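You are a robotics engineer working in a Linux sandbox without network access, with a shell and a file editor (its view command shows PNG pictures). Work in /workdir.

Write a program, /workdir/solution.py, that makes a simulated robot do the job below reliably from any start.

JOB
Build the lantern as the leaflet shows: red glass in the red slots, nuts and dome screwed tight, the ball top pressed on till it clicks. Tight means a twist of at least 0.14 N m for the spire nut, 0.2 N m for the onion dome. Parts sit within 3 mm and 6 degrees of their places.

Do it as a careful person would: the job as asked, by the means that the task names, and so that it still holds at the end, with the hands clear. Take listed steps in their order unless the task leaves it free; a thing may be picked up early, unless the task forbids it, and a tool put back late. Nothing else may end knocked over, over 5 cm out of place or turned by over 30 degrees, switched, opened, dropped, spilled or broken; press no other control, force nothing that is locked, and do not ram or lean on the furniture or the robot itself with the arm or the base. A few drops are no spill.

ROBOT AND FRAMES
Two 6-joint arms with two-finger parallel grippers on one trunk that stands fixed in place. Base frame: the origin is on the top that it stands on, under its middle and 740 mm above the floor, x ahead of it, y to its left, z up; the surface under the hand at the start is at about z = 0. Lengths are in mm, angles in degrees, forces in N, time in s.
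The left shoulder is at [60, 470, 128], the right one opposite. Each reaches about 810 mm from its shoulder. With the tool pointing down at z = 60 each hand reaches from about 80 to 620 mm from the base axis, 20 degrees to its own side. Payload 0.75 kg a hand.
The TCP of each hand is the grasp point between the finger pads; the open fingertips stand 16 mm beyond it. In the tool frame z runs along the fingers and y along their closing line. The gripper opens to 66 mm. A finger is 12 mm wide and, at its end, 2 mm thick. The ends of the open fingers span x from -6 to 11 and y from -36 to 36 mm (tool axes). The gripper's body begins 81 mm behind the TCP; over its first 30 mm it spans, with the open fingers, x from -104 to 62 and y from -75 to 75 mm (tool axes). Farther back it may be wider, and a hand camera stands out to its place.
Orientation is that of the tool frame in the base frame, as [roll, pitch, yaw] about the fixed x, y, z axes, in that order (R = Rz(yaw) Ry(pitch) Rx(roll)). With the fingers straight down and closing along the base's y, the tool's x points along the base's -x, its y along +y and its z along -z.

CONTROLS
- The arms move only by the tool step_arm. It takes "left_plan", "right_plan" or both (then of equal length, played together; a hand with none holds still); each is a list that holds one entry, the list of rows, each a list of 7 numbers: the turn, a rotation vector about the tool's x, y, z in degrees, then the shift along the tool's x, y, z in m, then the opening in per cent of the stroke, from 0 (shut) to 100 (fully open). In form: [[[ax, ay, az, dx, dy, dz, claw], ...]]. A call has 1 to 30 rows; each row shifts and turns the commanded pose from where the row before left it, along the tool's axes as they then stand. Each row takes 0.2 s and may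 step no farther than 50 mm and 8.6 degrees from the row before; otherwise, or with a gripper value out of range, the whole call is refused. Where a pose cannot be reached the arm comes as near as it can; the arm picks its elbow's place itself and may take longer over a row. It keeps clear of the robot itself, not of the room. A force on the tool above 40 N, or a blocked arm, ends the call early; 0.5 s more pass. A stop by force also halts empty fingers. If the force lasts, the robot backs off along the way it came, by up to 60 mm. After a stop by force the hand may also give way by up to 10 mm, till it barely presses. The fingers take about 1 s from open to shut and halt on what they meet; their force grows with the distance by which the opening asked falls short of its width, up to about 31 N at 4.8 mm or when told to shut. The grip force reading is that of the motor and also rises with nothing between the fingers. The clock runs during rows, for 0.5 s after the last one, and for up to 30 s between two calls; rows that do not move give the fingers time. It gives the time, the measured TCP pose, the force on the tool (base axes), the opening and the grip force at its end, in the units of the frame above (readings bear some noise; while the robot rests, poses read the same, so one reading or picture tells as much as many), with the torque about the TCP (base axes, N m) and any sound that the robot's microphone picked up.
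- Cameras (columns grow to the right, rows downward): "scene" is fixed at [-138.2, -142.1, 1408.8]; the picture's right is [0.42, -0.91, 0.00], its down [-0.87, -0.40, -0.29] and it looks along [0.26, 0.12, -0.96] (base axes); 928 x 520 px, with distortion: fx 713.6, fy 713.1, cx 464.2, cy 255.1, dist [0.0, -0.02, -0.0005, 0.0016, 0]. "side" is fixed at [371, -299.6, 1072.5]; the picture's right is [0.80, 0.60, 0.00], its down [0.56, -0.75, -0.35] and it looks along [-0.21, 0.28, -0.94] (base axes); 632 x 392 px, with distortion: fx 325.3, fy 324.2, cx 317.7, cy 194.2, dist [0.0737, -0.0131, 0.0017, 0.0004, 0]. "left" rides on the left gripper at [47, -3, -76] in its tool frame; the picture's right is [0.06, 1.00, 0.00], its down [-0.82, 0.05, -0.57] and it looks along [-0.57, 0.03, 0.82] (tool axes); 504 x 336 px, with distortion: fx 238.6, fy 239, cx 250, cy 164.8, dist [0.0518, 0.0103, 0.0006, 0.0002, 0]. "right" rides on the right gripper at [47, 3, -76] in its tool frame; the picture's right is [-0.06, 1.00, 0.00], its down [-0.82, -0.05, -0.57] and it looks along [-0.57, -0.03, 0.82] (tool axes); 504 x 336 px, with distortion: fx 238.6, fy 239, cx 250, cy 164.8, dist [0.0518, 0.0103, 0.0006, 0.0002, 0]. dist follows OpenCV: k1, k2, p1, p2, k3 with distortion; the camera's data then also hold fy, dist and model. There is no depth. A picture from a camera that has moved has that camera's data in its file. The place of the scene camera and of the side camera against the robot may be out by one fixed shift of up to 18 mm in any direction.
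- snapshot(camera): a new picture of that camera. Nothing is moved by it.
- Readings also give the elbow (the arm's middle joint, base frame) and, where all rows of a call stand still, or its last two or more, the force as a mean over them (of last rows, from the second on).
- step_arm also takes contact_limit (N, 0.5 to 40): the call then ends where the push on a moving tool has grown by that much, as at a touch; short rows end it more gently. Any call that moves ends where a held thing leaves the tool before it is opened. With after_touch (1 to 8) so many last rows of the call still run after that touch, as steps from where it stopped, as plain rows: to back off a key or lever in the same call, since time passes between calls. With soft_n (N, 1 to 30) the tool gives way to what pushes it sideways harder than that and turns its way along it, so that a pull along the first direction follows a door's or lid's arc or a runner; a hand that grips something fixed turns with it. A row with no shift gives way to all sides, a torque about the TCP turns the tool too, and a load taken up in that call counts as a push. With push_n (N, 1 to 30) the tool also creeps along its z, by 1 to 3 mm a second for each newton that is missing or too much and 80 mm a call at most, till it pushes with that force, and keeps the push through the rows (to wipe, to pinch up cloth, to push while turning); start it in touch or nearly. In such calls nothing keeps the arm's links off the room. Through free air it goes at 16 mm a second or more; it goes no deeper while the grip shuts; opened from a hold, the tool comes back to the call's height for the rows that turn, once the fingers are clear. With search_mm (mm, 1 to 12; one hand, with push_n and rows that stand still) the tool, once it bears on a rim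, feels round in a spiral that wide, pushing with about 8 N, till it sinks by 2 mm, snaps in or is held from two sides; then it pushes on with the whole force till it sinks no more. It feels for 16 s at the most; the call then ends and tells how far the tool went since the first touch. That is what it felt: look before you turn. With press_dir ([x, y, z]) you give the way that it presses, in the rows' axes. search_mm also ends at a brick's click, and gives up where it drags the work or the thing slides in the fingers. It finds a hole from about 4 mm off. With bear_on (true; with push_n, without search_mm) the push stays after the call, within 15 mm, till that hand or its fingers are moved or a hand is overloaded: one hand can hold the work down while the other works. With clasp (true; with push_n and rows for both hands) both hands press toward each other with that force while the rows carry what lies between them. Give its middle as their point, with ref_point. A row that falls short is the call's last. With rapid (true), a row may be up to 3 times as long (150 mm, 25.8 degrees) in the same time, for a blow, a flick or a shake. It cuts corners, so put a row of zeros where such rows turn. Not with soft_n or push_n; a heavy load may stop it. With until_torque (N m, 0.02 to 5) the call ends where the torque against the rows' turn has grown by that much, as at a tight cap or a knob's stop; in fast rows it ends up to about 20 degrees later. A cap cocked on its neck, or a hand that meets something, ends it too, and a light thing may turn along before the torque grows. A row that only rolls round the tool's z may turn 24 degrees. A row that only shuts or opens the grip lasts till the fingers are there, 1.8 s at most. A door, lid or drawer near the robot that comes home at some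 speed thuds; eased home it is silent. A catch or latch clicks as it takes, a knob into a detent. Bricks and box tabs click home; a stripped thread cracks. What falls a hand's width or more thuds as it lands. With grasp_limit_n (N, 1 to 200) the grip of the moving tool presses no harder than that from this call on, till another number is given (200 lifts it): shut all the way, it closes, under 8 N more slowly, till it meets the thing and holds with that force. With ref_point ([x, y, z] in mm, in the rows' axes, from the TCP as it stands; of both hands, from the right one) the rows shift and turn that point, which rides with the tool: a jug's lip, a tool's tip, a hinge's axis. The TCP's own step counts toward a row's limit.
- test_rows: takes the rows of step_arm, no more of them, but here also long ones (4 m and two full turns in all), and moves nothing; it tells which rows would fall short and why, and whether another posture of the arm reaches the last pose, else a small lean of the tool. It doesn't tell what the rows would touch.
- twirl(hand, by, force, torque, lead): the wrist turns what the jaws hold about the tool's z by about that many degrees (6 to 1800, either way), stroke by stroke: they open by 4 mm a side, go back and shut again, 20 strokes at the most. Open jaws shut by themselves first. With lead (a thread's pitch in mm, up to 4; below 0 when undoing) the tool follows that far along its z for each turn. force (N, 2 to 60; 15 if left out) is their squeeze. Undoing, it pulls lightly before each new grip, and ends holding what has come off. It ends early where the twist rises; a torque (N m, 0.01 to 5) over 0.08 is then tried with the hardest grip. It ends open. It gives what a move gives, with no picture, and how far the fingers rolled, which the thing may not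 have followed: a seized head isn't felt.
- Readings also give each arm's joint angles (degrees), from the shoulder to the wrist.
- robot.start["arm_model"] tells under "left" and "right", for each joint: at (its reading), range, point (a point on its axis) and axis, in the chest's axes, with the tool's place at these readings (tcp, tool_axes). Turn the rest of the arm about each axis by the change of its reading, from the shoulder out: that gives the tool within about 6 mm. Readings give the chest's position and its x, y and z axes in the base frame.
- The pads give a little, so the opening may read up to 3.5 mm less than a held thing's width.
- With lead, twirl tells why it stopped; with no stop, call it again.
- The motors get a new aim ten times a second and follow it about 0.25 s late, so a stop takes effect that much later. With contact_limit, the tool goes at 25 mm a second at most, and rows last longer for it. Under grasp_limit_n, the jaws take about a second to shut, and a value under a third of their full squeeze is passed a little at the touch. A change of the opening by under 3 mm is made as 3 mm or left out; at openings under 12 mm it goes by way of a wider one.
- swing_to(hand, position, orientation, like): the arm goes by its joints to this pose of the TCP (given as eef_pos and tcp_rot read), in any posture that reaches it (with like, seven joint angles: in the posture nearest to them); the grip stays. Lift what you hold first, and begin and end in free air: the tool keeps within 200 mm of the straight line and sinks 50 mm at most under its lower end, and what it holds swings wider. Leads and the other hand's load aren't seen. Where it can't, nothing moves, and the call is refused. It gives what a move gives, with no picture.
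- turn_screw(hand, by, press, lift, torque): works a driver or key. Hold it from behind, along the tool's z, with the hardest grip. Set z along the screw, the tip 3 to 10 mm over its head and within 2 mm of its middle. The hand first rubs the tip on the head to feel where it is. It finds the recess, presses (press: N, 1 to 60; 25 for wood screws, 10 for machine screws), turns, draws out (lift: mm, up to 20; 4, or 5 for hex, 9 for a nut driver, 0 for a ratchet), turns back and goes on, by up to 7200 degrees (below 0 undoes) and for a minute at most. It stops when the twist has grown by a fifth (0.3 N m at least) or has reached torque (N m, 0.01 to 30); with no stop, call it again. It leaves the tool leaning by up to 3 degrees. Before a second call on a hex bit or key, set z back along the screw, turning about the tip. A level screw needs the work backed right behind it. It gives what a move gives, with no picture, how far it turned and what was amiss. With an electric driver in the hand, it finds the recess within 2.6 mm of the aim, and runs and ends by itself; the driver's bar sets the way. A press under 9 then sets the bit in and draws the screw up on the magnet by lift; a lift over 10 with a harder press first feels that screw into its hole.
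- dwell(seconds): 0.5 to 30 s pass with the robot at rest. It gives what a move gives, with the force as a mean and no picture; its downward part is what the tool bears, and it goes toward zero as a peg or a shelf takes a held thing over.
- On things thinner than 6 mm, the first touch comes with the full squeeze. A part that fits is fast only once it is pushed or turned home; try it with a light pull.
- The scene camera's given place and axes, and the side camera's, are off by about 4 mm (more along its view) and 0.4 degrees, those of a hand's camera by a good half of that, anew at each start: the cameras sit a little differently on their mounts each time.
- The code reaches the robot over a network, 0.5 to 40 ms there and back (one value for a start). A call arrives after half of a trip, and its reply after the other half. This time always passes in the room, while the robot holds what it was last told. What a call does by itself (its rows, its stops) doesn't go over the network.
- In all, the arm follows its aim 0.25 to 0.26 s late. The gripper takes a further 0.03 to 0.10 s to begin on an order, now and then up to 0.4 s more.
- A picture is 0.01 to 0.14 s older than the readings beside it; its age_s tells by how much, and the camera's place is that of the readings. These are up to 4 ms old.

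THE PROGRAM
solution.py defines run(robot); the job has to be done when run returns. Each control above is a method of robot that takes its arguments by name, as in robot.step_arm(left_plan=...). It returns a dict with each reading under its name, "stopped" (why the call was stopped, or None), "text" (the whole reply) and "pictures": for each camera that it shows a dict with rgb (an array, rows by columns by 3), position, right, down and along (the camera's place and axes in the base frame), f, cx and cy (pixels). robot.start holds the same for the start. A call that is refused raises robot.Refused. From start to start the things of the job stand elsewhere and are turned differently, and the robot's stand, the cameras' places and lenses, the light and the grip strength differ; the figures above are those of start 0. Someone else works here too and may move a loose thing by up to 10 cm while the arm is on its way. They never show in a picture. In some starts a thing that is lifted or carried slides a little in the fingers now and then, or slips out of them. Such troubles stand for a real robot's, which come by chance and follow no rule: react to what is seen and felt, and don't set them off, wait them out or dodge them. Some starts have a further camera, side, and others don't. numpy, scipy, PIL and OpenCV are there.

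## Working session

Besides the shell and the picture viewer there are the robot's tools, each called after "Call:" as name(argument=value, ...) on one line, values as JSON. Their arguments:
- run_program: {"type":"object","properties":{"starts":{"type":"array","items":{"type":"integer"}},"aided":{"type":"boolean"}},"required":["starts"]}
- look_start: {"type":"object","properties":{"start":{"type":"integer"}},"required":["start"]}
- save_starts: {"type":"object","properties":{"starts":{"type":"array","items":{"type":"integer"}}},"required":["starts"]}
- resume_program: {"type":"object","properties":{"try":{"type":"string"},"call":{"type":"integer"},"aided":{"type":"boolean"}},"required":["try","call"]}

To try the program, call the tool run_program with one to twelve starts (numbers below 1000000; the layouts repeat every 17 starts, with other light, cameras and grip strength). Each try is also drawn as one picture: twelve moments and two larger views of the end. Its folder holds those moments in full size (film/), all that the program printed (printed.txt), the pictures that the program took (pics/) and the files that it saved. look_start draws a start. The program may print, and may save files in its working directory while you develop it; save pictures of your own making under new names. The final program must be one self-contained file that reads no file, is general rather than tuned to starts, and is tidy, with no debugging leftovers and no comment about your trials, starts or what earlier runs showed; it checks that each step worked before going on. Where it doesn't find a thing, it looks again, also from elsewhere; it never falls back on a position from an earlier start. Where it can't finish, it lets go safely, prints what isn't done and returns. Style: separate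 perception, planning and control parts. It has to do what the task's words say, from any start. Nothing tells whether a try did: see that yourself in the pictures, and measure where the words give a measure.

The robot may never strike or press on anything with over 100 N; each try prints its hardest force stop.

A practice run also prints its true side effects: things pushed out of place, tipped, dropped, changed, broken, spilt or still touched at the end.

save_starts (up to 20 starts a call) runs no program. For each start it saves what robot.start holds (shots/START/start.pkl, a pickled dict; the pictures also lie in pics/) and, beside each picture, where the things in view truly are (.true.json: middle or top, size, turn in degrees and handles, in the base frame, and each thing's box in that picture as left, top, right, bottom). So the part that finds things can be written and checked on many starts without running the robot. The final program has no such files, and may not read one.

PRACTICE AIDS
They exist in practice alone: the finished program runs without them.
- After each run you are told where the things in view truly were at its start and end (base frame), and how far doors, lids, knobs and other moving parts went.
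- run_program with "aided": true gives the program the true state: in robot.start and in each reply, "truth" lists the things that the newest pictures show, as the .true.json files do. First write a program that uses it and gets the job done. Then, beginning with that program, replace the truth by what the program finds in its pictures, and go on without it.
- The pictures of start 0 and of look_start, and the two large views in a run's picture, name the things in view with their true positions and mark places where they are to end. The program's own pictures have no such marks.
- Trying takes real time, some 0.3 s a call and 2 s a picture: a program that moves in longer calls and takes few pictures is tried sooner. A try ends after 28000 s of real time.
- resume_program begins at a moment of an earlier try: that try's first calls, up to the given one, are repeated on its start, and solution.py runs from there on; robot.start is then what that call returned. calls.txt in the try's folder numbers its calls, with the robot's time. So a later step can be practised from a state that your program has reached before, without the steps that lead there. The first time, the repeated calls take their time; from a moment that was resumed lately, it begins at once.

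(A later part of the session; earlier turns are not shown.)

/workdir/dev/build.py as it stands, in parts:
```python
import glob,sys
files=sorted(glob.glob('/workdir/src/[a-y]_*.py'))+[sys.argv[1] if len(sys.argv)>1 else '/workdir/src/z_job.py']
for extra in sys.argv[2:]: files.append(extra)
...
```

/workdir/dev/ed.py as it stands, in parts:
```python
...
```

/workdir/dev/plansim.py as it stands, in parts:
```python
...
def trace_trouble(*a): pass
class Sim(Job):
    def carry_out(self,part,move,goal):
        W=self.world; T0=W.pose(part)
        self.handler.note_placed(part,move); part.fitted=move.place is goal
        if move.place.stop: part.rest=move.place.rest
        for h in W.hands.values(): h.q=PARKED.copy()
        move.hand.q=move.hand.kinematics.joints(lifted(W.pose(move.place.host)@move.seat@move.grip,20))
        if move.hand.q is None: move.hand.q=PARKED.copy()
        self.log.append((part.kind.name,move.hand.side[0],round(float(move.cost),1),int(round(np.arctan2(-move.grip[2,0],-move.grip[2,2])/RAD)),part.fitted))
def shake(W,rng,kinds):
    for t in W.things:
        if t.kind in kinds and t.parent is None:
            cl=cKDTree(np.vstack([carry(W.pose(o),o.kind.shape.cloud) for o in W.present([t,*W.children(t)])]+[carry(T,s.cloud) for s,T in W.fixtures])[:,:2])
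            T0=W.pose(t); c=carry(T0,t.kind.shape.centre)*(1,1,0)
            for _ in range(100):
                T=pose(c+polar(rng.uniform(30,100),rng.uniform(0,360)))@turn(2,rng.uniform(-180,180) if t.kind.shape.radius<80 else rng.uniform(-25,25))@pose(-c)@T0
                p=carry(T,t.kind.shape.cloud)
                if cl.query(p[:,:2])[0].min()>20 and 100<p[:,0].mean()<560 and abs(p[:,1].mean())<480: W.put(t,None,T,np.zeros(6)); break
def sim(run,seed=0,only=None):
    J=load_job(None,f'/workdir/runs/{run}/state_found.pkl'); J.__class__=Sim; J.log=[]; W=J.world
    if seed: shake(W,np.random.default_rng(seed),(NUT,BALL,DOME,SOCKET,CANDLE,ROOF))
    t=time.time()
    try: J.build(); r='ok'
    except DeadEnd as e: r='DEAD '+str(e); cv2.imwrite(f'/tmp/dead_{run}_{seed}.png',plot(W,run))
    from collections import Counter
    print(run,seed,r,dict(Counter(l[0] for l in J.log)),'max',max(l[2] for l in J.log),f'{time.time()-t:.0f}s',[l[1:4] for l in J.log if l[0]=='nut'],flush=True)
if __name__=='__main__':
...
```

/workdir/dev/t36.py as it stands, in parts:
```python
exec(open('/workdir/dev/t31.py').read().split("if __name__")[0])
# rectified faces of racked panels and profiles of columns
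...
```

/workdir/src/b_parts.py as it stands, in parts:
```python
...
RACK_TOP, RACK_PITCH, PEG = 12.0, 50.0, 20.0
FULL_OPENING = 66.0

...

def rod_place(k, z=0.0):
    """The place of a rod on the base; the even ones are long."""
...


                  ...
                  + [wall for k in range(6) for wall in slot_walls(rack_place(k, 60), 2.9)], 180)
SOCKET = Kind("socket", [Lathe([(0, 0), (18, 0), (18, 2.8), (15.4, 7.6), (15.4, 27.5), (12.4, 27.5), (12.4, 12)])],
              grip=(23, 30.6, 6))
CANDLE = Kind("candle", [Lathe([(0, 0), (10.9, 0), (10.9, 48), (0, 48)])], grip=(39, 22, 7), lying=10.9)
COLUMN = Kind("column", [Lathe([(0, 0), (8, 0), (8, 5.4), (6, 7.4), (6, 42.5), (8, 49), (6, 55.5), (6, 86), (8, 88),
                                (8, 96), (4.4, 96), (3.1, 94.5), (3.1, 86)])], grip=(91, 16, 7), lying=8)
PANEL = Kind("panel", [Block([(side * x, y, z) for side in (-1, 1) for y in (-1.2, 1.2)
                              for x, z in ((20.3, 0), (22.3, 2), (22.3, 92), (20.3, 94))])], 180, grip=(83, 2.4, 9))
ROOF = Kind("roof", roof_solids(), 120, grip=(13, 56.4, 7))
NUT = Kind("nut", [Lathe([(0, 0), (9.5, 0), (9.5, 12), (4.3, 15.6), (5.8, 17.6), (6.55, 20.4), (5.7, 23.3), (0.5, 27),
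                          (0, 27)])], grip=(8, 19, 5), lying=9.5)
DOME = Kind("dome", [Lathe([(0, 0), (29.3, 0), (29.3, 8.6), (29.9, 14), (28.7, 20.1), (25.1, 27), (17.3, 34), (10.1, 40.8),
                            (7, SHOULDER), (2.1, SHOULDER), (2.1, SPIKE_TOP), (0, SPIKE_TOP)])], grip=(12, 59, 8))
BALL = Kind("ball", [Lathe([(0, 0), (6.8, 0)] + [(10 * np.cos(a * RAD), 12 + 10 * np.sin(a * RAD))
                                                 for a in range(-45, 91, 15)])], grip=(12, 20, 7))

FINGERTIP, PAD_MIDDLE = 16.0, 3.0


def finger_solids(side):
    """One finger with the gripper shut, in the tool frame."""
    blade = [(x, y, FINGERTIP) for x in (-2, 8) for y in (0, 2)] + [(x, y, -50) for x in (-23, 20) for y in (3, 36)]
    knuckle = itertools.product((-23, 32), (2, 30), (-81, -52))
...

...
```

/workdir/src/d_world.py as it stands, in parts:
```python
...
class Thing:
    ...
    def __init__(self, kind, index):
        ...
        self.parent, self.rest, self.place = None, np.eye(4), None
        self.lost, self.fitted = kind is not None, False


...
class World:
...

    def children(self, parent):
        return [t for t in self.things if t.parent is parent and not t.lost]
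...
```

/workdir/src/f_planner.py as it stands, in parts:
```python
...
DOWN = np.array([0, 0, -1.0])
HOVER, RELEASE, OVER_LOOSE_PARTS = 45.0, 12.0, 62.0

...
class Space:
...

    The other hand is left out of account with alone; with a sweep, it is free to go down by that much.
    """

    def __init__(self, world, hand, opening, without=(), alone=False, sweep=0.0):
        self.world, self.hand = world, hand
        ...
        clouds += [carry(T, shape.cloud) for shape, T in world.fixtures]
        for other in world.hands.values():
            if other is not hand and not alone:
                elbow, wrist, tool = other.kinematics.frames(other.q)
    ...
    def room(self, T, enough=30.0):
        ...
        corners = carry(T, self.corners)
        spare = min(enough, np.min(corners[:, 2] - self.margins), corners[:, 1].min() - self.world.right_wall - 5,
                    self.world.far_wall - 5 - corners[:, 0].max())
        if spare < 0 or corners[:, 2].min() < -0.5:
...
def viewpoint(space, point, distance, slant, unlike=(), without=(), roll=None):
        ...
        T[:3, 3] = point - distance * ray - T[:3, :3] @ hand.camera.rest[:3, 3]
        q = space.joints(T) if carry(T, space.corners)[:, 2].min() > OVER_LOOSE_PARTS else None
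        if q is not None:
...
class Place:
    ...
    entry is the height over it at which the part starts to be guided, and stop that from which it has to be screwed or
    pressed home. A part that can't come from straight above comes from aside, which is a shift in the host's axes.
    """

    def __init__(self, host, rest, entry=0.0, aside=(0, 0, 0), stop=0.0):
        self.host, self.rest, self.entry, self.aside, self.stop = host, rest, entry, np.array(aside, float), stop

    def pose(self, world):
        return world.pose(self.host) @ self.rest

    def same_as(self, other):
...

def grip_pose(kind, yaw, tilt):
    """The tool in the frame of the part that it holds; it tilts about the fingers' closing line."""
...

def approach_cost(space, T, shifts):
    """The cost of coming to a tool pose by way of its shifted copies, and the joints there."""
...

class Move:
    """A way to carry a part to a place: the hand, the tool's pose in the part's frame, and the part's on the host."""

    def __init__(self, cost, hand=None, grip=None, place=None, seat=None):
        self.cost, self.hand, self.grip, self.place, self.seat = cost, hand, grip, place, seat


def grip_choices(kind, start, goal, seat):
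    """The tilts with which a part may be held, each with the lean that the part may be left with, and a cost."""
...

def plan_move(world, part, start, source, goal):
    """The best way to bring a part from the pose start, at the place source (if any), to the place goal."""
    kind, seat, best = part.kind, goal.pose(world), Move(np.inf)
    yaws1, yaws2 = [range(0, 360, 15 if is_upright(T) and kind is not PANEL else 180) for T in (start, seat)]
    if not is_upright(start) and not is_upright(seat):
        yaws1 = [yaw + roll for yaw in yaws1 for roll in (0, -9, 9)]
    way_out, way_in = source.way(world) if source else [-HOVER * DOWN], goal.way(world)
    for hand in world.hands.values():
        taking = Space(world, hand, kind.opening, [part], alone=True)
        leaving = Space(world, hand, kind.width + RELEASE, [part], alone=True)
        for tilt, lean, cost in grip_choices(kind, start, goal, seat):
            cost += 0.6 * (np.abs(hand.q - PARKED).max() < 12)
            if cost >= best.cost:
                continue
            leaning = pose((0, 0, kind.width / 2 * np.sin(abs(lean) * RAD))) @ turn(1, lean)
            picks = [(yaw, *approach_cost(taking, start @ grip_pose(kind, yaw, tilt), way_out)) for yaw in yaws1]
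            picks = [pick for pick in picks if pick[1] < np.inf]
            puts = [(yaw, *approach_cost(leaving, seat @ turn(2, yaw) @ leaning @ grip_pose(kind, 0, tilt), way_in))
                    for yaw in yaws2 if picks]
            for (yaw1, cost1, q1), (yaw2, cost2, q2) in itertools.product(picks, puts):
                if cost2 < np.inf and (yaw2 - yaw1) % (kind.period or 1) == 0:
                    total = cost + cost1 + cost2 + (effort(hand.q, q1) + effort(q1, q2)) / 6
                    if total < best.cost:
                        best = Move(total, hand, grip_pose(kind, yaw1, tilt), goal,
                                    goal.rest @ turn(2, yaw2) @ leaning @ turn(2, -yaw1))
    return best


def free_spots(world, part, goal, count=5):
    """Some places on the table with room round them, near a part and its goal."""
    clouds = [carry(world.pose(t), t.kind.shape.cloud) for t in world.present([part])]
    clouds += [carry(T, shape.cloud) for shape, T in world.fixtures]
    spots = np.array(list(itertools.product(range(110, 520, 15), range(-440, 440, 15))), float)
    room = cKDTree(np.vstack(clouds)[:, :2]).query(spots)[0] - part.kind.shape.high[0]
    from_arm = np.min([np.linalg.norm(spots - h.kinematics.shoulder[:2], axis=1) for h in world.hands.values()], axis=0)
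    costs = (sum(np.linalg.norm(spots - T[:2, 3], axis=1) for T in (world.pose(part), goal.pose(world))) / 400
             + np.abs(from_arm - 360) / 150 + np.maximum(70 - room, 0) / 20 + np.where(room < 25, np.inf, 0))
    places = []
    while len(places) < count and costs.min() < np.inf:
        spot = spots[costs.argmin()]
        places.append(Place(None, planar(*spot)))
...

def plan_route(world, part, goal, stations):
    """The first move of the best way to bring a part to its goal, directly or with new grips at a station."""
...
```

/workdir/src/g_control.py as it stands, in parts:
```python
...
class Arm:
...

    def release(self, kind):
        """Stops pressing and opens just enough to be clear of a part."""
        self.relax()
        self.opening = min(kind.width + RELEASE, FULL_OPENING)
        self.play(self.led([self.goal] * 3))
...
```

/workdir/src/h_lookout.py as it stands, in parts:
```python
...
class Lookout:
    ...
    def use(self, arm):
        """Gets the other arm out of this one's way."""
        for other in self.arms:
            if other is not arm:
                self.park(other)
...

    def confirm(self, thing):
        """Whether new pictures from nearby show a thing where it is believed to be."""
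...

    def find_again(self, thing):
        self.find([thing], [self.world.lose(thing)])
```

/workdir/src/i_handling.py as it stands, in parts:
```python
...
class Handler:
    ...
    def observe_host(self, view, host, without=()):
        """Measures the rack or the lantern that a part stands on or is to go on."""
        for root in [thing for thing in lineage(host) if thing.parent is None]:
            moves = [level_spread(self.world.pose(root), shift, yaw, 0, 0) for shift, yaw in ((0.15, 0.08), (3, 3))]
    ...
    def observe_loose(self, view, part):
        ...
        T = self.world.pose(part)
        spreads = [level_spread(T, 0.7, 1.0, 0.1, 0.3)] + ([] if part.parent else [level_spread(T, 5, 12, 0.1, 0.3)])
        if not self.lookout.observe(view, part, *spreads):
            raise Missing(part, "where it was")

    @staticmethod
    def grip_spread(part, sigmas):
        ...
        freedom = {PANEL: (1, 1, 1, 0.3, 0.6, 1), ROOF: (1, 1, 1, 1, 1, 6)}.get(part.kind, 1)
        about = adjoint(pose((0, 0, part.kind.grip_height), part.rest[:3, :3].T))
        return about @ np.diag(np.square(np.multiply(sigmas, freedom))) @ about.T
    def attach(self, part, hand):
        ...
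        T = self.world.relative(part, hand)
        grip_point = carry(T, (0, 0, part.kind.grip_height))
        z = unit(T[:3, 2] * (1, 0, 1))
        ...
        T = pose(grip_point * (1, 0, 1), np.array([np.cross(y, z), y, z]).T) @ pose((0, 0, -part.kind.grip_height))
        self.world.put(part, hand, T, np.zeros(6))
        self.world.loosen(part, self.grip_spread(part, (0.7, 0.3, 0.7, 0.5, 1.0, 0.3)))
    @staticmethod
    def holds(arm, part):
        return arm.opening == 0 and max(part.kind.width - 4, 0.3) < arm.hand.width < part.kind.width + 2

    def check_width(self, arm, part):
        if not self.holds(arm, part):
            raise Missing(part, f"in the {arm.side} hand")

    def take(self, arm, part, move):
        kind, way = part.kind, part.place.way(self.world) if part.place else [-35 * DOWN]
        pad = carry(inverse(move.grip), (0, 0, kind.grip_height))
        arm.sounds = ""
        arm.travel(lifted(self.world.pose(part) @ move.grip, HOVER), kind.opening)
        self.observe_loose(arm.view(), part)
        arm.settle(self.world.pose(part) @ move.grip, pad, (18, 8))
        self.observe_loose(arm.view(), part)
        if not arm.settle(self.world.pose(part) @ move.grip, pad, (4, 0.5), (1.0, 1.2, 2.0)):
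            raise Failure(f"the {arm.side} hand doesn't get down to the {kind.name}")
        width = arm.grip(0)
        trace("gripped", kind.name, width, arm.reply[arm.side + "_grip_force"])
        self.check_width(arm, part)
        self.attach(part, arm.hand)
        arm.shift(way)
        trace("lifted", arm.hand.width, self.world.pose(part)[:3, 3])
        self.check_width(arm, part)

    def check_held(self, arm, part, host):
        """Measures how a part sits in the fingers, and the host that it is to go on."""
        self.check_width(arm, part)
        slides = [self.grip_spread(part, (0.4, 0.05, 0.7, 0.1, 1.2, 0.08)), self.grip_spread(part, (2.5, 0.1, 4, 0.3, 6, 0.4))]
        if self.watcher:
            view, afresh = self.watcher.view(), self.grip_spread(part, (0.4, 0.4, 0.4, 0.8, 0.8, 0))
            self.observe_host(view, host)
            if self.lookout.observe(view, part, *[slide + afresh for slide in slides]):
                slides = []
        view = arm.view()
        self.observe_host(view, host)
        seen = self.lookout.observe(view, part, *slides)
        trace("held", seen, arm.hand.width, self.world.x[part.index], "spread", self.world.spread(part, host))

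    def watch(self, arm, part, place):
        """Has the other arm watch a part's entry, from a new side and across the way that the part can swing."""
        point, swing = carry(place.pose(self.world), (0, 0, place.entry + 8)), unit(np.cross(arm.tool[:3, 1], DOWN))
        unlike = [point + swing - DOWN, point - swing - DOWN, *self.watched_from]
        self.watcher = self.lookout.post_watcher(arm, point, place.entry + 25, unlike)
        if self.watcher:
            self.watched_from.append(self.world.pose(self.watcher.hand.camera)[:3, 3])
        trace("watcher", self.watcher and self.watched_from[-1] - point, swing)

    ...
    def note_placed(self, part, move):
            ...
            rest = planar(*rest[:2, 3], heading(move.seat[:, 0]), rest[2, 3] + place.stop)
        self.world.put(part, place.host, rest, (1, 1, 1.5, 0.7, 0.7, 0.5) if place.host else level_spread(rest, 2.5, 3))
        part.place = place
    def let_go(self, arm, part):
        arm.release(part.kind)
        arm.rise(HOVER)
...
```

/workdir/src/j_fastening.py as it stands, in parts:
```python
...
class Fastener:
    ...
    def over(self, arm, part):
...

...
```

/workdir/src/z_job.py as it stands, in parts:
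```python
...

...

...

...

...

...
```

View /tmp/a.png

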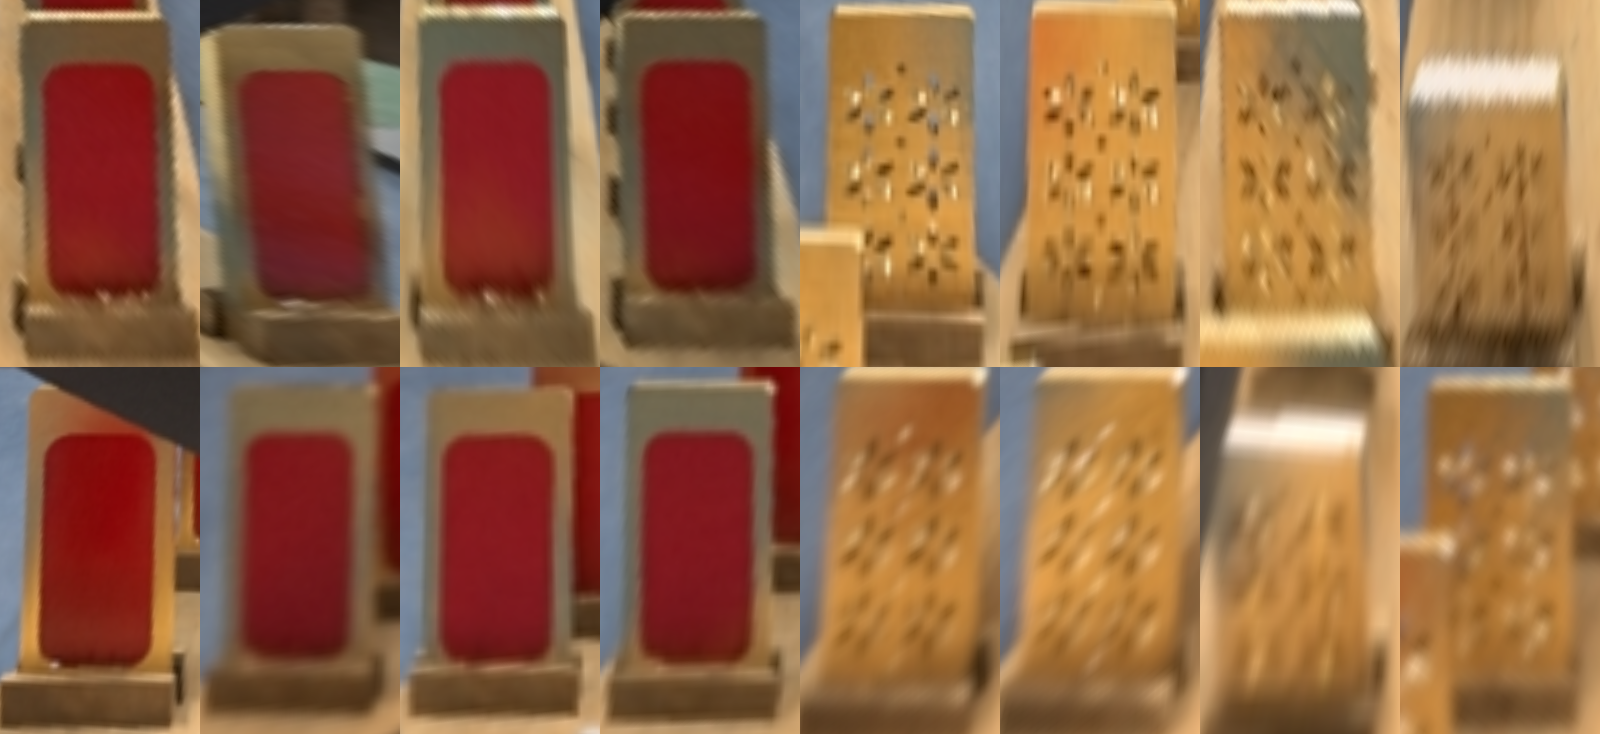

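```bash
cd /workdir; cp -r src /tmp/src_020; cat > /tmp/e2.py <<'EOF'
import sys; sys.path.insert(0,'/workdir/dev')
from ed import *
# ---------------- parts
between('src/b_parts.py','FULL_OPENING = 66.0','def rod_place','''FULL_OPENING, FINGERTIP, PAD_MIDDLE = 66.0, 16.0, 3.0
OVER_SHORT_PARTS, OVER_LONG_PARTS = 62.0, 115.0


class Grip:
    """A way to take a part.

    height: where the pads cross its axis. width: its width there. beyond: how far the fingertips go past that point.
    yaws: the turns about its axis at which it can be taken. play: how much wider the fingers open for it.
    centred: whether it has to lie on the tool's axis, to be screwed, rather than in the middle of the pads.
    """

    def __init__(self, height, width, beyond, yaws=range(0, 360, 15), play=22.0, centred=False):
        self.height, self.width, self.beyond, self.yaws, self.centred = height, width, beyond, yaws, centred
        self.opening, self.release = min(width + play, FULL_OPENING), min(width + 12, FULL_OPENING)

    def pose(self, yaw=0.0, tilt=0.0):
        """The tool in the frame of the part; it tilts about the fingers' closing line."""
        aside = 0 if self.centred and tilt == 0 else PAD_MIDDLE
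        beyond = self.beyond if abs(tilt) < 40 else min(self.beyond, max(0.45 * self.width, 5))
        return planar(0, 0, yaw, self.height) @ turn(1, 180 - tilt) @ pose((-aside, 0, beyond - FINGERTIP))


class Kind:
    """A kind of thing.

    period: the turn about its axis after which it looks the same; 0 for a round thing.
    lying: the height of its axis when it lies on its side.
    low_grips: for a long part, the grips that leave its top free for the other hand.
    """

    def __init__(self, name, solids, period=0, grip=None, lying=None, low_grips=()):
        self.name, self.shape, self.period, self.grip, self.lying = name, Shape(solids), period, grip, lying
        self.low_grips, self.is_long = low_grips, bool(low_grips)


''')
between('src/b_parts.py','SOCKET = Kind','def finger_solids','''SOCKET = Kind("socket", [Lathe([(0, 0), (18, 0), (18, 2.8), (15.4, 7.6), (15.4, 27.5), (12.4, 27.5), (12.4, 12)])],
              grip=Grip(23, 30.6, 6))
CANDLE = Kind("candle", [Lathe([(0, 0), (10.9, 0), (10.9, 48), (0, 48)])], grip=Grip(39, 22, 7), lying=10.9)
COLUMN = Kind("column", [Lathe([(0, 0), (8, 0), (8, 5.4), (6, 7.4), (6, 42.5), (8, 49), (6, 55.5), (6, 86), (8, 88),
                                (8, 96), (4.4, 96), (3.1, 94.5), (3.1, 86)])], grip=Grip(91, 16, 7), lying=8,
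              low_grips=[Grip(height, 12, 6, play=play) for play in (20, 10) for height in (33, 18)])
PANEL = Kind("panel", [Block([(side * x, y, z) for side in (-1, 1) for y in (-1.2, 1.2)
                              for x, z in ((20.3, 0), (22.3, 2), (22.3, 92), (20.3, 94))])], 180, Grip(83, 2.4, 9, (0, 180)),
             low_grips=[Grip(40, 2.4, 0, (0, 180))] + [Grip(height, 44.6, beyond, (90, 270), play) for play in (20, 10)
                                                       for beyond in (5, 1.2) for height in (44, 28, 12)])
ROOF = Kind("roof", roof_solids(), 120, Grip(13, 56.4, 7))
NUT = Kind("nut", [Lathe([(0, 0), (9.5, 0), (9.5, 12), (4.3, 15.6), (5.8, 17.6), (6.55, 20.4), (5.7, 23.3), (0.5, 27),
                          (0, 27)])], grip=Grip(8, 19, 5, centred=True), lying=9.5)
DOME = Kind("dome", [Lathe([(0, 0), (29.3, 0), (29.3, 8.6), (29.9, 14), (28.7, 20.1), (25.1, 27), (17.3, 34), (10.1, 40.8),
                            (7, SHOULDER), (2.1, SHOULDER), (2.1, SPIKE_TOP), (0, SPIKE_TOP)])],
            grip=Grip(12, 59, 8, centred=True))
BALL = Kind("ball", [Lathe([(0, 0), (6.8, 0)] + [(10 * np.cos(a * RAD), 12 + 10 * np.sin(a * RAD))
                                                 for a in range(-45, 91, 15)])], grip=Grip(12, 20, 7))


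''')
# ---------------- world
sub('src/d_world.py','''        self.lost, self.fitted = kind is not None, False
''','''        self.lost, self.fitted, self.grip = kind is not None, False, kind and kind.grip
''')
sub('src/d_world.py','''    def children(self, parent):''','''    def floor(self):
        """The height that empty hands keep while a long part may stand anywhere."""
        return OVER_LONG_PARTS if any(t.kind.is_long for t in set(self.things) - set(self.present())) else 0.0

    def children(self, parent):''')
# ---------------- planner
sub('src/f_planner.py','HOVER, RELEASE, OVER_LOOSE_PARTS = 45.0, 12.0, 62.0','HOVER = 45.0')
sub('src/f_planner.py','''    The other hand is left out of account with alone; with a sweep, it is free to go down by that much.
    """

    def __init__(self, world, hand, opening, without=(), alone=False, sweep=0.0):''','''    hands are those that count, if not both as they stand; with a sweep, they are free to go down by that much.
    """

    def __init__(self, world, hand, opening, without=(), hands=None, sweep=0.0):''')
sub('src/f_planner.py','''        for other in world.hands.values():
            if other is not hand and not alone:''','''        self.floor = 0.0 if load else world.floor()
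        for other in world.hands.values() if hands is None else hands:
            if other is not hand:''')
sub('src/f_planner.py','''        spare = min(enough, np.min(corners[:, 2] - self.margins), corners[:, 1].min() - self.world.right_wall - 5,
                    self.world.far_wall - 5 - corners[:, 0].max())''','''        spare = min(enough, np.min(corners[:, 2] - self.margins) - self.floor,
                    corners[:, 1].min() - self.world.right_wall - 5, self.world.far_wall - 5 - corners[:, 0].max())''')
sub('src/f_planner.py','[:, 2].min() > OVER_LOOSE_PARTS else None','[:, 2].min() > max(space.floor + 6, OVER_SHORT_PARTS) else None')
between('src/f_planner.py','    pressed home. A part','    def pose(self, world)','''    pressed home. A part that can't come from straight above comes from aside, which is a shift in the host's axes.
    A place in the air has a holder: the hand that holds the part there, in the posture that it then has.
    """

    def __init__(self, host, rest, entry=0.0, aside=(0, 0, 0), stop=0.0, holder=None):
        self.host, self.rest, self.entry, self.aside, self.stop = host, rest, entry, np.array(aside, float), stop
        self.holder = holder

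''')
between('src/f_planner.py','def grip_pose','def approach_cost','')
between('src/f_planner.py','class Move:','def grip_choices','''class Move:
    """A way to carry a part to a place: the hand and its grip, the tool's pose on the part, and the part's on the host."""

    def __init__(self, cost, hand=None, grip=None, hold=None, place=None, seat=None):
        self.cost, self.hand, self.grip, self.hold, self.place, self.seat = cost, hand, grip, hold, place, seat


''')
between('src/f_planner.py','def plan_move','def free_spots','''def plan_move(world, part, start, source, goal):
    """The best way to bring a part from the pose start, at the place source (if any), to the place goal.

    A part that is to be laid down may be taken askew; it turns between the pads.
    """
    kind, grip, seat, best = part.kind, part.kind.grip, goal.pose(world), Move(np.inf)
    yaws1, yaws2 = [grip.yaws if is_upright(T) else (0, 180) for T in (start, seat)]
    slants = [(0, 0)] if is_upright(seat) else list(itertools.product((0, -9, 9), (0, -12, 12, -24, 24)))
    way_out, way_in = source.way(world) if source else [-HOVER * DOWN], goal.way(world)
    holders = [source.holder] if source and source.holder else []
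    for hand in world.hands.values():
        if any(holder.side == hand.side for holder in holders):
            continue
        taking, leaving = Space(world, hand, grip.opening, [part], holders), Space(world, hand, grip.release, [part], [])
        for (tilt, lean, cost), (roll, skew) in itertools.product(grip_choices(kind, start, goal, seat), slants):
            cost += 0.6 * (np.abs(hand.q - PARKED).max() < 12) + abs(roll) / 30 + abs(skew) / 4
            if cost >= best.cost:
                continue
            leaning = pose((0, 0, grip.width / 2 * np.sin(abs(lean) * RAD))) @ turn(1, lean)
            holds = {yaw + roll: grip.pose(yaw + roll, tilt) @ turn(2, skew) for yaw in yaws1}
            picks = [(yaw, *approach_cost(taking, start @ hold, way_out)) for yaw, hold in holds.items()]
            picks = [pick for pick in picks if pick[1] < np.inf]
            puts = [(yaw, *approach_cost(leaving, seat @ turn(2, yaw) @ leaning @ grip.pose(0, tilt), way_in))
                    for yaw in yaws2 if picks]
            for (yaw1, cost1, q1), (yaw2, cost2, q2) in itertools.product(picks, puts):
                if cost2 < np.inf and (yaw2 - yaw1) % (kind.period or 1) == 0:
                    total = cost + cost1 + cost2 + (effort(hand.q, q1) + effort(q1, q2)) / 6
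                    if total < best.cost:
                        best = Move(total, hand, grip, holds[yaw1], goal, goal.rest @ turn(2, yaw2) @ leaning @ turn(2, -yaw1))
    return best


def plan_fetch(world, part, hand):
    """The best way for a hand to pick up a fallen long part and hold it upright between the arms."""
    start, picks = world.pose(part), []
    for rank, grip in enumerate(part.kind.low_grips):
        taking = Space(world, hand, grip.opening, [part], [])
        for yaw, tilt in itertools.product(grip.yaws, (90, -90, 75, -75, 60, -60, 105, -105)):
            hold = grip.pose(yaw, tilt)
            slant = angle_between((start @ hold)[:3, 2], DOWN)
            if slant < 50:
                cost = approach_cost(taking, start @ hold, [-HOVER * DOWN])[0]
                picks.append((cost + (slant / 30) ** 2 + ((abs(tilt) - 90) / 25) ** 2 + rank / 4, grip, hold))
    for cost, grip, hold in sorted((pick for pick in picks if pick[0] < np.inf), key=lambda pick: pick[0])[:6]:
        space, offers = Space(world, hand, grip.release, [part], []), []
        for x, y, z, yaw in itertools.product((170, 230, 290), (-60, 0, 60), (150, 200), range(0, 360, 20)):
            seat = planar(x, y, yaw, z)
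            q = space.joints(seat @ hold)
            if q is not None and space.room(seat @ hold, 25) >= 25:
                offers.append((4 * strain(q) + (abs(y) + z - 150) / 100 + abs(x - 230) / 200, seat, q))
        if offers:
            extra, seat, q = min(offers, key=lambda offer: offer[0])
            holder = copy.copy(hand)
            holder.q, holder.width = q, grip.width
            return Move(cost + extra, hand, grip, hold, Place(None, seat, holder=holder), seat)
    return Move(np.inf)


''')
between('src/f_planner.py','def plan_route',None,'''def cheapest_route(world, part, start, source, routes):
    """The cost of the cheapest of some routes, which are lists of places, and its first move."""
    least, best = np.inf, Move(np.inf)
    for route in routes:
        moves, total, T, last = [], 2.0 * len(route), start, source
        for place in route:
            if total + len(route) - len(moves) < least:
                moves.append(plan_move(world, part, T, last, place))
                total, T, last = total + moves[-1].cost, place.pose(world), place
        if len(moves) == len(route) and total < least:
            least, best = total, moves[0]
    return least, best


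def plan_route(world, part, goal, stations):
    """The first move of the best way to bring a part to its goal: directly, or with new grips at stations or in the air."""
    start, routes = world.pose(part), [[goal]] + [[station, goal] for station in stations]
    options = []
    if not is_upright(start) and not part.kind.is_long:
        routes += [[place, station, goal] for station in stations for place in lying_at(world, part.kind, station)]
    if is_upright(start) or not part.kind.is_long:
        options.append(cheapest_route(world, part, start, part.place, routes))
    if part.kind.is_long and part.place is None and not any(cost < np.inf for cost, _ in options):
        for fetch in (plan_fetch(world, part, hand) for hand in world.hands.values()):
            if fetch.hand:
                options.append((fetch.cost + cheapest_route(world, part, fetch.seat, fetch.place, routes)[0], fetch))
    return min([(np.inf, None)] + options, key=lambda option: option[0])[1]
''')
# ---------------- control
sub('src/g_control.py','''    def release(self, kind):''','''    def release(self, grip):''')
sub('src/g_control.py','min(kind.width + RELEASE, FULL_OPENING)','grip.release')
# ---------------- lookout
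sub('src/h_lookout.py','''        """Gets the other arm out of this one's way."""
        for other in self.arms:
            if other is not arm:''','''        """Gets the other arm out of this one's way, unless that holds something."""
        for other in self.arms:
            if other is not arm and not self.world.children(other.hand):''')
# ---------------- handling
sub('src/i_handling.py','for root in [thing for thing in lineage(host) if thing.parent is None]:','for root in [thing for thing in self.world.things if thing.parent is None and thing in lineage(host)]:')
sub('src/i_handling.py','''        spreads = [level_spread(T, 0.7, 1.0, 0.1, 0.3)] + ([] if part.parent else [level_spread(T, 5, 12, 0.1, 0.3)])
''','''        spreads = [level_spread(T, 0.7, 1.0, 0.1, 0.3)]
        if not isinstance(part.parent, Thing):
            spreads.append(level_spread(T, 5, 5, 3, 3) if part.parent else level_spread(T, 5, 12, 0.1, 0.3))
''')
sub('src/i_handling.py','part.kind.grip_height), part.rest','part.grip.height), part.rest')
between('src/i_handling.py','        grip_point = carry(T','        self.world.put(part, hand','''        grip_point, z, y = carry(T, (0, 0, part.grip.height)), unit(T[:3, 2] * (1, 0, 1)), np.array([0, 1.0, 0])
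        lined_up = pose(grip_point * (1, 0, 1), np.array([np.cross(y, z), y, z]).T)
        yaw = heading(T[:3, 0] @ lined_up[:3, :3])
        T = lined_up @ planar(0, 0, yaw - wrap(yaw, 90) * (part.kind is PANEL), -part.grip.height)
''')
sub('src/i_handling.py','max(part.kind.width - 4, 0.3) < arm.hand.width < part.kind.width + 2','max(part.grip.width - 4, 0.3) < arm.hand.width < part.grip.width + 3')
between('src/i_handling.py','    def take(self','    def check_held','''    def take(self, arm, part, move):
        """Takes a part from where it rests, or from the other hand."""
        way = part.place.way(self.world) if part.place else [-35 * DOWN]
        pad = carry(inverse(move.hold), (0, 0, move.grip.height))
        arm.sounds = ""
        arm.travel(lifted(self.world.pose(part) @ move.hold, HOVER), move.grip.opening)
        self.observe_loose(arm.view(), part)
        arm.settle(self.world.pose(part) @ move.hold, pad, (18, 8))
        self.observe_loose(arm.view(), part)
        if not arm.settle(self.world.pose(part) @ move.hold, pad, (4, 0.5), (1.0, 1.2, 2.0)):
            raise Failure(f"the {arm.side} hand doesn't get down to the {part.kind.name}")
        if 0 < move.grip.beyond < 2:
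            arm.lower(lifted(self.world.pose(part) @ move.hold, -3), pad)
        width = arm.grip(0)
        trace("gripped", part.kind.name, width, arm.reply[arm.side + "_grip_force"], arm.reply[arm.side + "_force"])
        if not self.holds(arm, move.grip):
            raise Missing(part, f"between the {arm.side} fingers")
        giver, old_grip, part.grip = part.parent, part.grip, move.grip
        self.attach(part, arm.hand)
        if isinstance(giver, Hand):
            self.withdraw(self.arm_of(giver), old_grip)
            self.lookout.use(arm)
        else:
            arm.shift(way)
        trace("lifted", arm.hand.width, self.world.pose(part)[:3, 3])
        self.check_width(arm, part)

    def offer(self, arm, part, move):
        """Holds a part upright in the air, for the other hand to take."""
        arm.travel(move.seat @ move.hold)
        self.check_width(arm, part)
        self.lookout.observe(arm.view(), part, *self.slides(part))
        trace("offered", self.world.pose(part)[:3, 3], self.world.pose(part)[:3, 2], arm.hand.q)
        part.place = move.place

    @staticmethod
    def withdraw(arm, grip):
        arm.release(grip)
        arm.shift([-HOVER * arm.tool[:3, 2]])

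    def slides(self, part):
        """The covariances of a small and of a big slide of a held part."""
        return [self.grip_spread(part, (0.4, 0.05, 0.7, 0.1, 1.2, 0.08)), self.grip_spread(part, (2.5, 0.1, 4, 0.3, 6, 0.4))]

''')
sub('src/i_handling.py','''        slides = [self.grip_spread(part, (0.4, 0.05, 0.7, 0.1, 1.2, 0.08)), self.grip_spread(part, (2.5, 0.1, 4, 0.3, 6, 0.4))]
        if self''','''        slides = self.slides(part)
        if self''')
sub('src/i_handling.py','''    def holds(arm, part):
        return arm.opening == 0 and max(part.grip.width - 4, 0.3) < arm.hand.width < part.grip.width + 3''','''    def holds(arm, grip):
        return arm.opening == 0 and max(grip.width - 4, 0.3) < arm.hand.width < grip.width + 3''')
sub('src/i_handling.py','if not self.holds(arm, part):','if not self.holds(arm, part.grip):')
sub('src/i_handling.py','arm.release(part.kind)','arm.release(part.grip)')
sub('src/i_handling.py','level_spread(rest, 2.5, 3))','level_spread(rest, 2.5, 8))')
# ---------------- fastening
sub('src/j_fastening.py','grip_pose(part.kind, 0, 0)','part.grip.pose()')
sub('src/j_fastening.py','arm.release(part.kind)','arm.release(part.grip)')
sub('src/j_fastening.py','''holds(arm, part):
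            arm.travel(lifted(self.world.pose(part) @ move.grip, HOVER), part.kind.opening)''','''holds(arm, part.grip):
            arm.travel(lifted(self.world.pose(part) @ move.hold, HOVER), part.grip.opening)''')
# ---------------- job
sub('src/z_job.py','''            if parts[0].kind is ROOF:
                self.stand_up(*following)
''','''            if parts[0].kind in (COLUMN, ROOF):
                self.stand_up(*next(step for step in steps if step[0][0].kind is NUT))
''')
sub('src/z_job.py','for (parts, places), following in zip(steps, steps[1:] + [None]):','for parts, places in steps:')
sub('src/z_job.py','''            for goal, part in itertools.product(free, loose):''','''            held = [part for part in loose if isinstance(part.parent, Hand)]
            for goal, part in itertools.product(free, held or loose):''')
between('src/z_job.py','        racked = ','    def work_on','''        stations = [place for place in others if place not in taken] if part.kind.is_long else free_spots(self.world, part, goal)
        move = plan_route(self.world, part, goal, stations)
        if move is None:
            raise NoRoute(f"no arm can bring this {part.kind.name} to that place")
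        trace("move", part.kind.name, move.hand.side, move.cost, "tilt", np.arctan2(np.hypot(*move.hold[:2, 2]), -move.hold[2, 2]) / RAD, "grip", move.grip.height, move.grip.width, move.grip.beyond, "direct", move.place is goal, (self.world.pose(move.place.host) @ move.seat)[:3, 3])
        return move

''')
sub('src/z_job.py','if part.parent not in self.world.hands.values() and part.place is not goal:','if part.place is not goal and (part.place or not isinstance(part.parent, Hand)):')
sub('src/z_job.py','''            handler.insert(arm, part, move)
            handler.note_placed''','''            if move.place.holder:
                handler.offer(arm, part, move)
                return
            handler.insert(arm, part, move)
            handler.note_placed''')
between('src/z_job.py','        held = part.parent is arm.hand and','    def clear_hands','''        missing = failure.thing if isinstance(failure, Missing) else None
        in_hand = isinstance(part.parent, Hand)
        held = in_hand and self.handler.holds(self.handler.arm_of(part.parent), part.grip)
        foot = self.world.pose(part)[:3, 3]
        near = [place for place in places if place and place.host and np.linalg.norm((place.pose(self.world)[:3, 3] - foot)[:2]) < 25]
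        if arm.opening < part.kind.grip.release and not (held and part.parent is arm.hand):
            arm.release(part.kind.grip if arm.hand.width < part.kind.grip.release else part.grip)
        arm.rise(max([HOVER] + [place.pose(self.world)[2, 3] + place.entry + 25 - foot[2] for place in near if held]))
        if not held and (in_hand or missing is part):
            self.find_part(part, near)
        elif missing not in (None, part) and not self.lookout.confirm(missing):
            self.lookout.find_again(missing)
        self.lookout.find([thing for thing in self.world.things if thing.lost and thing is not self.leaflet])

    def find_part(self, part, places):
        """Looks for a part on some places, and then on the table."""
        lookout, last = self.lookout, self.world.pose(part)
        self.world.lose(part)
        for place in places:
            root = next(thing for thing in lineage(place.host) if thing.parent is None)
            if root is not self.base and not lookout.confirm(root):
                lookout.find_again(root)
            views = lookout.views_of(part.kind.shape, place.pose(self.world))
            self.world.put(part, place.host, lifted(place.rest, place.stop / 2), (1, 1, 2, 1, 1, 0.5))
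            if lookout.confirm(part, views):
                part.place = place
                return
            self.world.lose(part)
        self.world.put(part, None, last, np.zeros(6))
        lookout.find_again(part)

''')
sub('src/z_job.py','Move(0, arm.hand, None, spot,','Move(0, arm.hand, part.grip, None, spot,')
sub('src/z_job.py','arm.hand.width + RELEASE','arm.hand.width + 12')
sub('src/z_job.py','thing.kind.width and','thing.kind.grip and')
between('src/h_lookout.py','    def confirm(self','    def find_again','''    def views_of(self, shape, T, without=()):
        return self.close_views(carry(T, shape.centre), 150 + shape.radius, (20, 35), without)

    def confirm(self, thing, views=None):
        """Whether pictures from nearby, these or new ones, show a thing where it is believed to be."""
        T = self.world.pose(thing)
        views = self.views_of(thing.kind.shape, T, [thing, *self.world.children(thing)]) if views is None else views
        return np.mean([self.observe(view, thing, level_spread(T, 1, 1)) for view in views] or 0) > 0.45

''')
EOF
python3 /tmp/e2.py; python3 dev/build.py src/z_job.py dev/state.py dev/trace.py; python3 dev/names.py; grep -n "kind\.width\|grip_height\|kind\.opening\|RELEASE\|alone" src/*.py
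```

```text
unused ['finger_solids', 'load_job']
unused methods []
src/e_search.py:88:        """The middles of the small occupied patches, each with a score for how well it stands alone."""
src/e_search.py:97:                alone = np.where(mask, 0, free)[(gap > 3) & (gap < 12)].mean()
src/e_search.py:98:                found.append((occupied[patch].mean() * alone * min(size / 150, 1), np.r_[self.grid[patch].mean(axis=0), 10]))
```

```bash
cd /workdir; cat > /tmp/e3.py <<'EOF'
import sys; sys.path.insert(0,'/workdir/dev')
from ed import *
sub('src/b_parts.py','''        beyond = self.beyond if abs(tilt) < 40 else min(self.beyond, max(0.45 * self.width, 5))
''','')
sub('src/b_parts.py','pose((-aside, 0, beyond - FINGERTIP))','pose((-aside, 0, self.beyond - FINGERTIP))')
sub('src/b_parts.py','Grip(40, 2.4, 0, (0, 180))','Grip(40, 2.4, -8, (0, 180))')
EOF
python3 /tmp/e3.py; tail -22 src/b_parts.py; cat dev/names.py
export OMP_NUM_THREADS=1 OPENBLAS_NUM_THREADS=1
(timeout 550 python3 dev/plansim.py '[0]' 020_start17 020_start26 > /tmp/p1.txt 2>&1 &) ; timeout 550 python3 dev/plansim.py '[0]' 020_start24 020_start19; sleep 15; cat /tmp/p1.txt
```

```text
ROOF = Kind("roof", roof_solids(), 120, Grip(13, 56.4, 7))
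NUT = Kind("nut", [Lathe([(0, 0), (9.5, 0), (9.5, 12), (4.3, 15.6), (5.8, 17.6), (6.55, 20.4), (5.7, 23.3), (0.5, 27),
                          (0, 27)])], grip=Grip(8, 19, 5, centred=True), lying=9.5)
DOME = Kind("dome", [Lathe([(0, 0), (29.3, 0), (29.3, 8.6), (29.9, 14), (28.7, 20.1), (25.1, 27), (17.3, 34), (10.1, 40.8),
                            (7, SHOULDER), (2.1, SHOULDER), (2.1, SPIKE_TOP), (0, SPIKE_TOP)])],
            grip=Grip(12, 59, 8, centred=True))
BALL = Kind("ball", [Lathe([(0, 0), (6.8, 0)] + [(10 * np.cos(a * RAD), 12 + 10 * np.sin(a * RAD))
                                                 for a in range(-45, 91, 15)])], grip=Grip(12, 20, 7))


def finger_solids(side):
    """One finger with the gripper shut, in the tool frame."""
    blade = [(x, y, FINGERTIP) for x in (-2, 8) for y in (0, 2)] + [(x, y, -50) for x in (-23, 20) for y in (3, 36)]
    knuckle = itertools.product((-23, 32), (2, 30), (-81, -52))
    return [Block(np.array(list(points)) * (1, side, 1), weight) for points, weight in ((blade, 1), (knuckle, 0))]


FINGERS = {side: Shape(finger_solids(side)) for side in (-1, 1)}
HAND_BODY = Shape([box((-25, 35), (-75, 75), (-111, -81)), box((30, 63), (-22, 22), (-111, -70)),
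                   box((-109, -25), (-23, 23), (-130, -94)), box((-40, 45), (-38, 38), (-220, -104))])
POLE = Shape([Lathe([(0, 0), (54, 0), (54, 50), (32, 70), (32, 600), (0, 600)])])
ARM_FOOT = Shape([Lathe([(0, 0), (108, 0), (108, 22), (70, 24), (70, 170), (0, 170)])])
"""Undefined names and over-long lines in solution.py"""
import ast,builtins,symtable,sys
src=open('/workdir/solution.py').read(); top=symtable.symtable(src,'s','exec')
g={s.get_name() for s in top.get_symbols() if s.is_assigned() or s.is_imported() or s.is_namespace()}|set(dir(builtins))
used=set()
def walk(t):
    for s in t.get_symbols():
        if s.is_global() and s.is_referenced():
            used.add(s.get_name())
            if s.get_name() not in g: print('undefined',s.get_name(),t.get_name())
    for c in t.get_children(): walk(c)
walk(top)
print('unused',sorted(g-used-set(dir(builtins))))
tree=ast.parse(src); attrs={n.attr for n in ast.walk(tree) if isinstance(n,ast.Attribute)}
defs={f.name for c in ast.walk(tree) if isinstance(c,ast.ClassDef) for f in c.body if isinstance(f,ast.FunctionDef)}
print('unused methods',sorted(d for d in defs-attrs if not d.startswith('__')))
Traceback (most recent call last):
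  File "/workdir/dev/plansim.py", line 35, in <module>
    for seed in eval(sys.argv[1]): sim(a,seed)
                                   ~~~^^^^^^^^
  File "/workdir/dev/plansim.py", line 29, in sim
    try: J.build(); r='ok'
         ~~~~~~~^^
  File "<string>", line 64, in build
  File "<string>", line 87, in fit_all
  File "<string>", line 120, in work_on
  File "/workdir/dev/plansim.py", line 13, in carry_out
    move.hand.q=move.hand.kinematics.joints(lifted(W.pose(move.place.host)@move.seat@move.grip,20))
                                                   ~~~~~~~~~~~~~~~~~~~~~~~~~~~~~~~~~^~~~~~~~~~
ValueError: matmul: Input operand 1 does not have enough dimensions (has 0, gufunc core with signature (n?,k),(k,m?)->(n?,m?) requires 1)Traceback (most recent call last):
  File "/workdir/dev/plansim.py", line 35, in <module>
    for seed in eval(sys.argv[1]): sim(a,seed)
                                   ~~~^^^^^^^^
  File "/workdir/dev/plansim.py", line 29, in sim
    try: J.build(); r='ok'
         ~~~~~~~^^
  File "<string>", line 64, in build
  File "<string>", line 87, in fit_all
  File "<string>", line 120, in work_on
  File "/workdir/dev/plansim.py", line 13, in carry_out
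    move.hand.q=move.hand.kinematics.joints(lifted(W.pose(move.place.host)@move.seat@move.grip,20))
                                                   ~~~~~~~~~~~~~~~~~~~~~~~~~~~~~~~~~^~~~~~~~~~
ValueError: matmul: Input operand 1 does not have enough dimensions (has 0, gufunc core with signature (n?,k),(k,m?)->(n?,m?) requires 1)
```

```bash
cd /workdir; cat > /tmp/e4.py <<'EOF'
import sys; sys.path.insert(0,'/workdir/dev')
from ed import *
between('dev/plansim.py','class Sim','def shake','''class Sim(Job):
    drop=0; rng=np.random.default_rng(0)
    def fall(self,part):
        W=self.world; rng=self.rng; T0=W.pose(part)
        cl=cKDTree(np.vstack([carry(W.pose(o),o.kind.shape.cloud) for o in W.present([part])]+[carry(T,s.cloud) for s,T in W.fixtures]))
        for _ in range(200):
            c=T0[:3,3]*(1,1,0)+polar(rng.uniform(40,130),rng.uniform(0,360))
            T=planar(*c[:2],rng.uniform(0,360),8 if part.kind is COLUMN else 1.2)@turn(1,90)@turn(2,0 if part.kind is COLUMN else 90)@pose(-part.kind.shape.centre)
            if cl.query(carry(T,part.kind.shape.cloud))[0].min()>9: W.put(part,None,T,np.zeros(6)); return
    def carry_out(self,part,move,goal):
        W=self.world
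        if part.kind.is_long and part.parent in self.racks and self.rng.random()<self.drop: self.fall(part); return
        if move.place.holder:
            for h in W.hands.values(): h.q=PARKED.copy()
            move.hand.q=move.place.holder.q; move.hand.width=move.grip.width; W.put(part,move.hand,inverse(W.pose(move.hand))@move.seat,np.zeros(6)); part.place=move.place
            self.log.append((part.kind.name+' fetch',move.hand.side[0],round(float(move.cost),1),move.hand.q.round(),move.grip.height)); return
        self.handler.note_placed(part,move); part.fitted=move.place is goal
        if move.place.stop: part.rest=move.place.rest
        for h in W.hands.values(): h.q=PARKED.copy()
        move.hand.q=move.hand.kinematics.joints(lifted(W.pose(move.place.host)@move.seat@move.hold,20))
        if move.hand.q is None: move.hand.q=PARKED.copy()
        self.log.append((part.kind.name,move.hand.side[0],round(float(move.cost),1),int(round(np.arctan2(np.hypot(*move.hold[:2,2]),-move.hold[2,2])/RAD)),part.fitted))
''')
sub('dev/plansim.py',"J.log=[];","J.log=[]; J.drop=float(os.environ.get('DROP',0));")
sub('dev/plansim.py',"[l[1:4] for l in J.log if l[0]=='nut']","[l[1:4] for l in J.log if l[0]=='nut'],[l[1:] for l in J.log if 'fetch' in l[0]]")
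EOF
python3 /tmp/e4.py
export OMP_NUM_THREADS=1 OPENBLAS_NUM_THREADS=1
(timeout 550 python3 dev/plansim.py '[0]' 020_start17 020_start26 > /tmp/p1.txt 2>&1 &) ; DROP=0.5 timeout 550 python3 dev/plansim.py '[0]' 020_start24 020_start19; sleep 15; cat /tmp/p1.txt
```

```text
no arm can bring this nut to that place
no arm can bring this panel to that place
020_start24 0 DEAD no panel can be brought to its place {'socket': 1, 'candle': 1, 'nut': 3, 'column': 6, 'column fetch': 2, 'panel fetch': 1, 'panel': 2} max 9.2 29s [('l', 9.2, 108), ('l', 2.5, 46), ('r', 2.3, 42)] [('l', 0.4, array([-41.,  53.,  63., -86.,  98., 115.]), 33), ('l', 0.6, array([-41.,  53.,  63., -86.,  98., -64.]), 33), ('l', 1.4, array([-40.,  46.,  74., -90.,  90., -60.]), 44)]
no arm can bring this nut to that place
no arm can bring this panel to that place
020_start19 0 DEAD no panel can be brought to its place {'socket': 1, 'candle': 1, 'nut': 4, 'column fetch': 4, 'column': 6, 'panel fetch': 1, 'panel': 2} max 6.9 34s [('l', 3.2, 82), ('l', 2.2, 46), ('l', 6.8, 98), ('l', 1.3, 42)] [('r', 3.7, array([  45.,   40.,   74.,   88.,   94., -115.]), 33), ('l', 0.9, array([ -46.,   35.,   97., -101.,   78.,  -47.]), 33), ('l', 0.8, array([ -46.,   35.,   97., -101.,   78.,  -47.]), 33), ('l', 6.9, array([ -44.,   70.,   32., -101.,  118.,   96.]), 18), ('l', 3.8, array([-40.,  45.,  74., -90.,  90., 119.]), 44)]
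no arm can bring this nut to that place
no arm can bring this nut to that place
no arm can bring this dome to that place
020_start17 0 DEAD no dome can be brought to its place {'socket': 1, 'candle': 1, 'nut': 8, 'column': 6, 'panel': 7, 'roof': 1} max 5.4 66s [('r', 2.0, 42), ('r', 5.4, 90), ('r', 2.2, 52), ('l', 3.5, 0), ('l', 4.1, 0), ('r', 1.6, 90), ('r', 1.3, 42), ('r', 2.5, 0)] []
```

```bash
cd /workdir; cat /tmp/p1.txt | tail -2; python3 dev/mont.py 2 0.6 /tmp/dead_020_start17_0.png /tmp/dead_020_start24_0.png /tmp/dead_020_start19_0.png
```

```text
no arm can bring this dome to that place
020_start17 0 DEAD no dome can be brought to its place {'socket': 1, 'candle': 1, 'nut': 8, 'column': 6, 'panel': 7, 'roof': 1} max 5.4 66s [('r', 2.0, 42), ('r', 5.4, 90), ('r', 2.2, 52), ('l', 3.5, 0), ('l', 4.1, 0), ('r', 1.6, 90), ('r', 1.3, 42), ('r', 2.5, 0)] []
```

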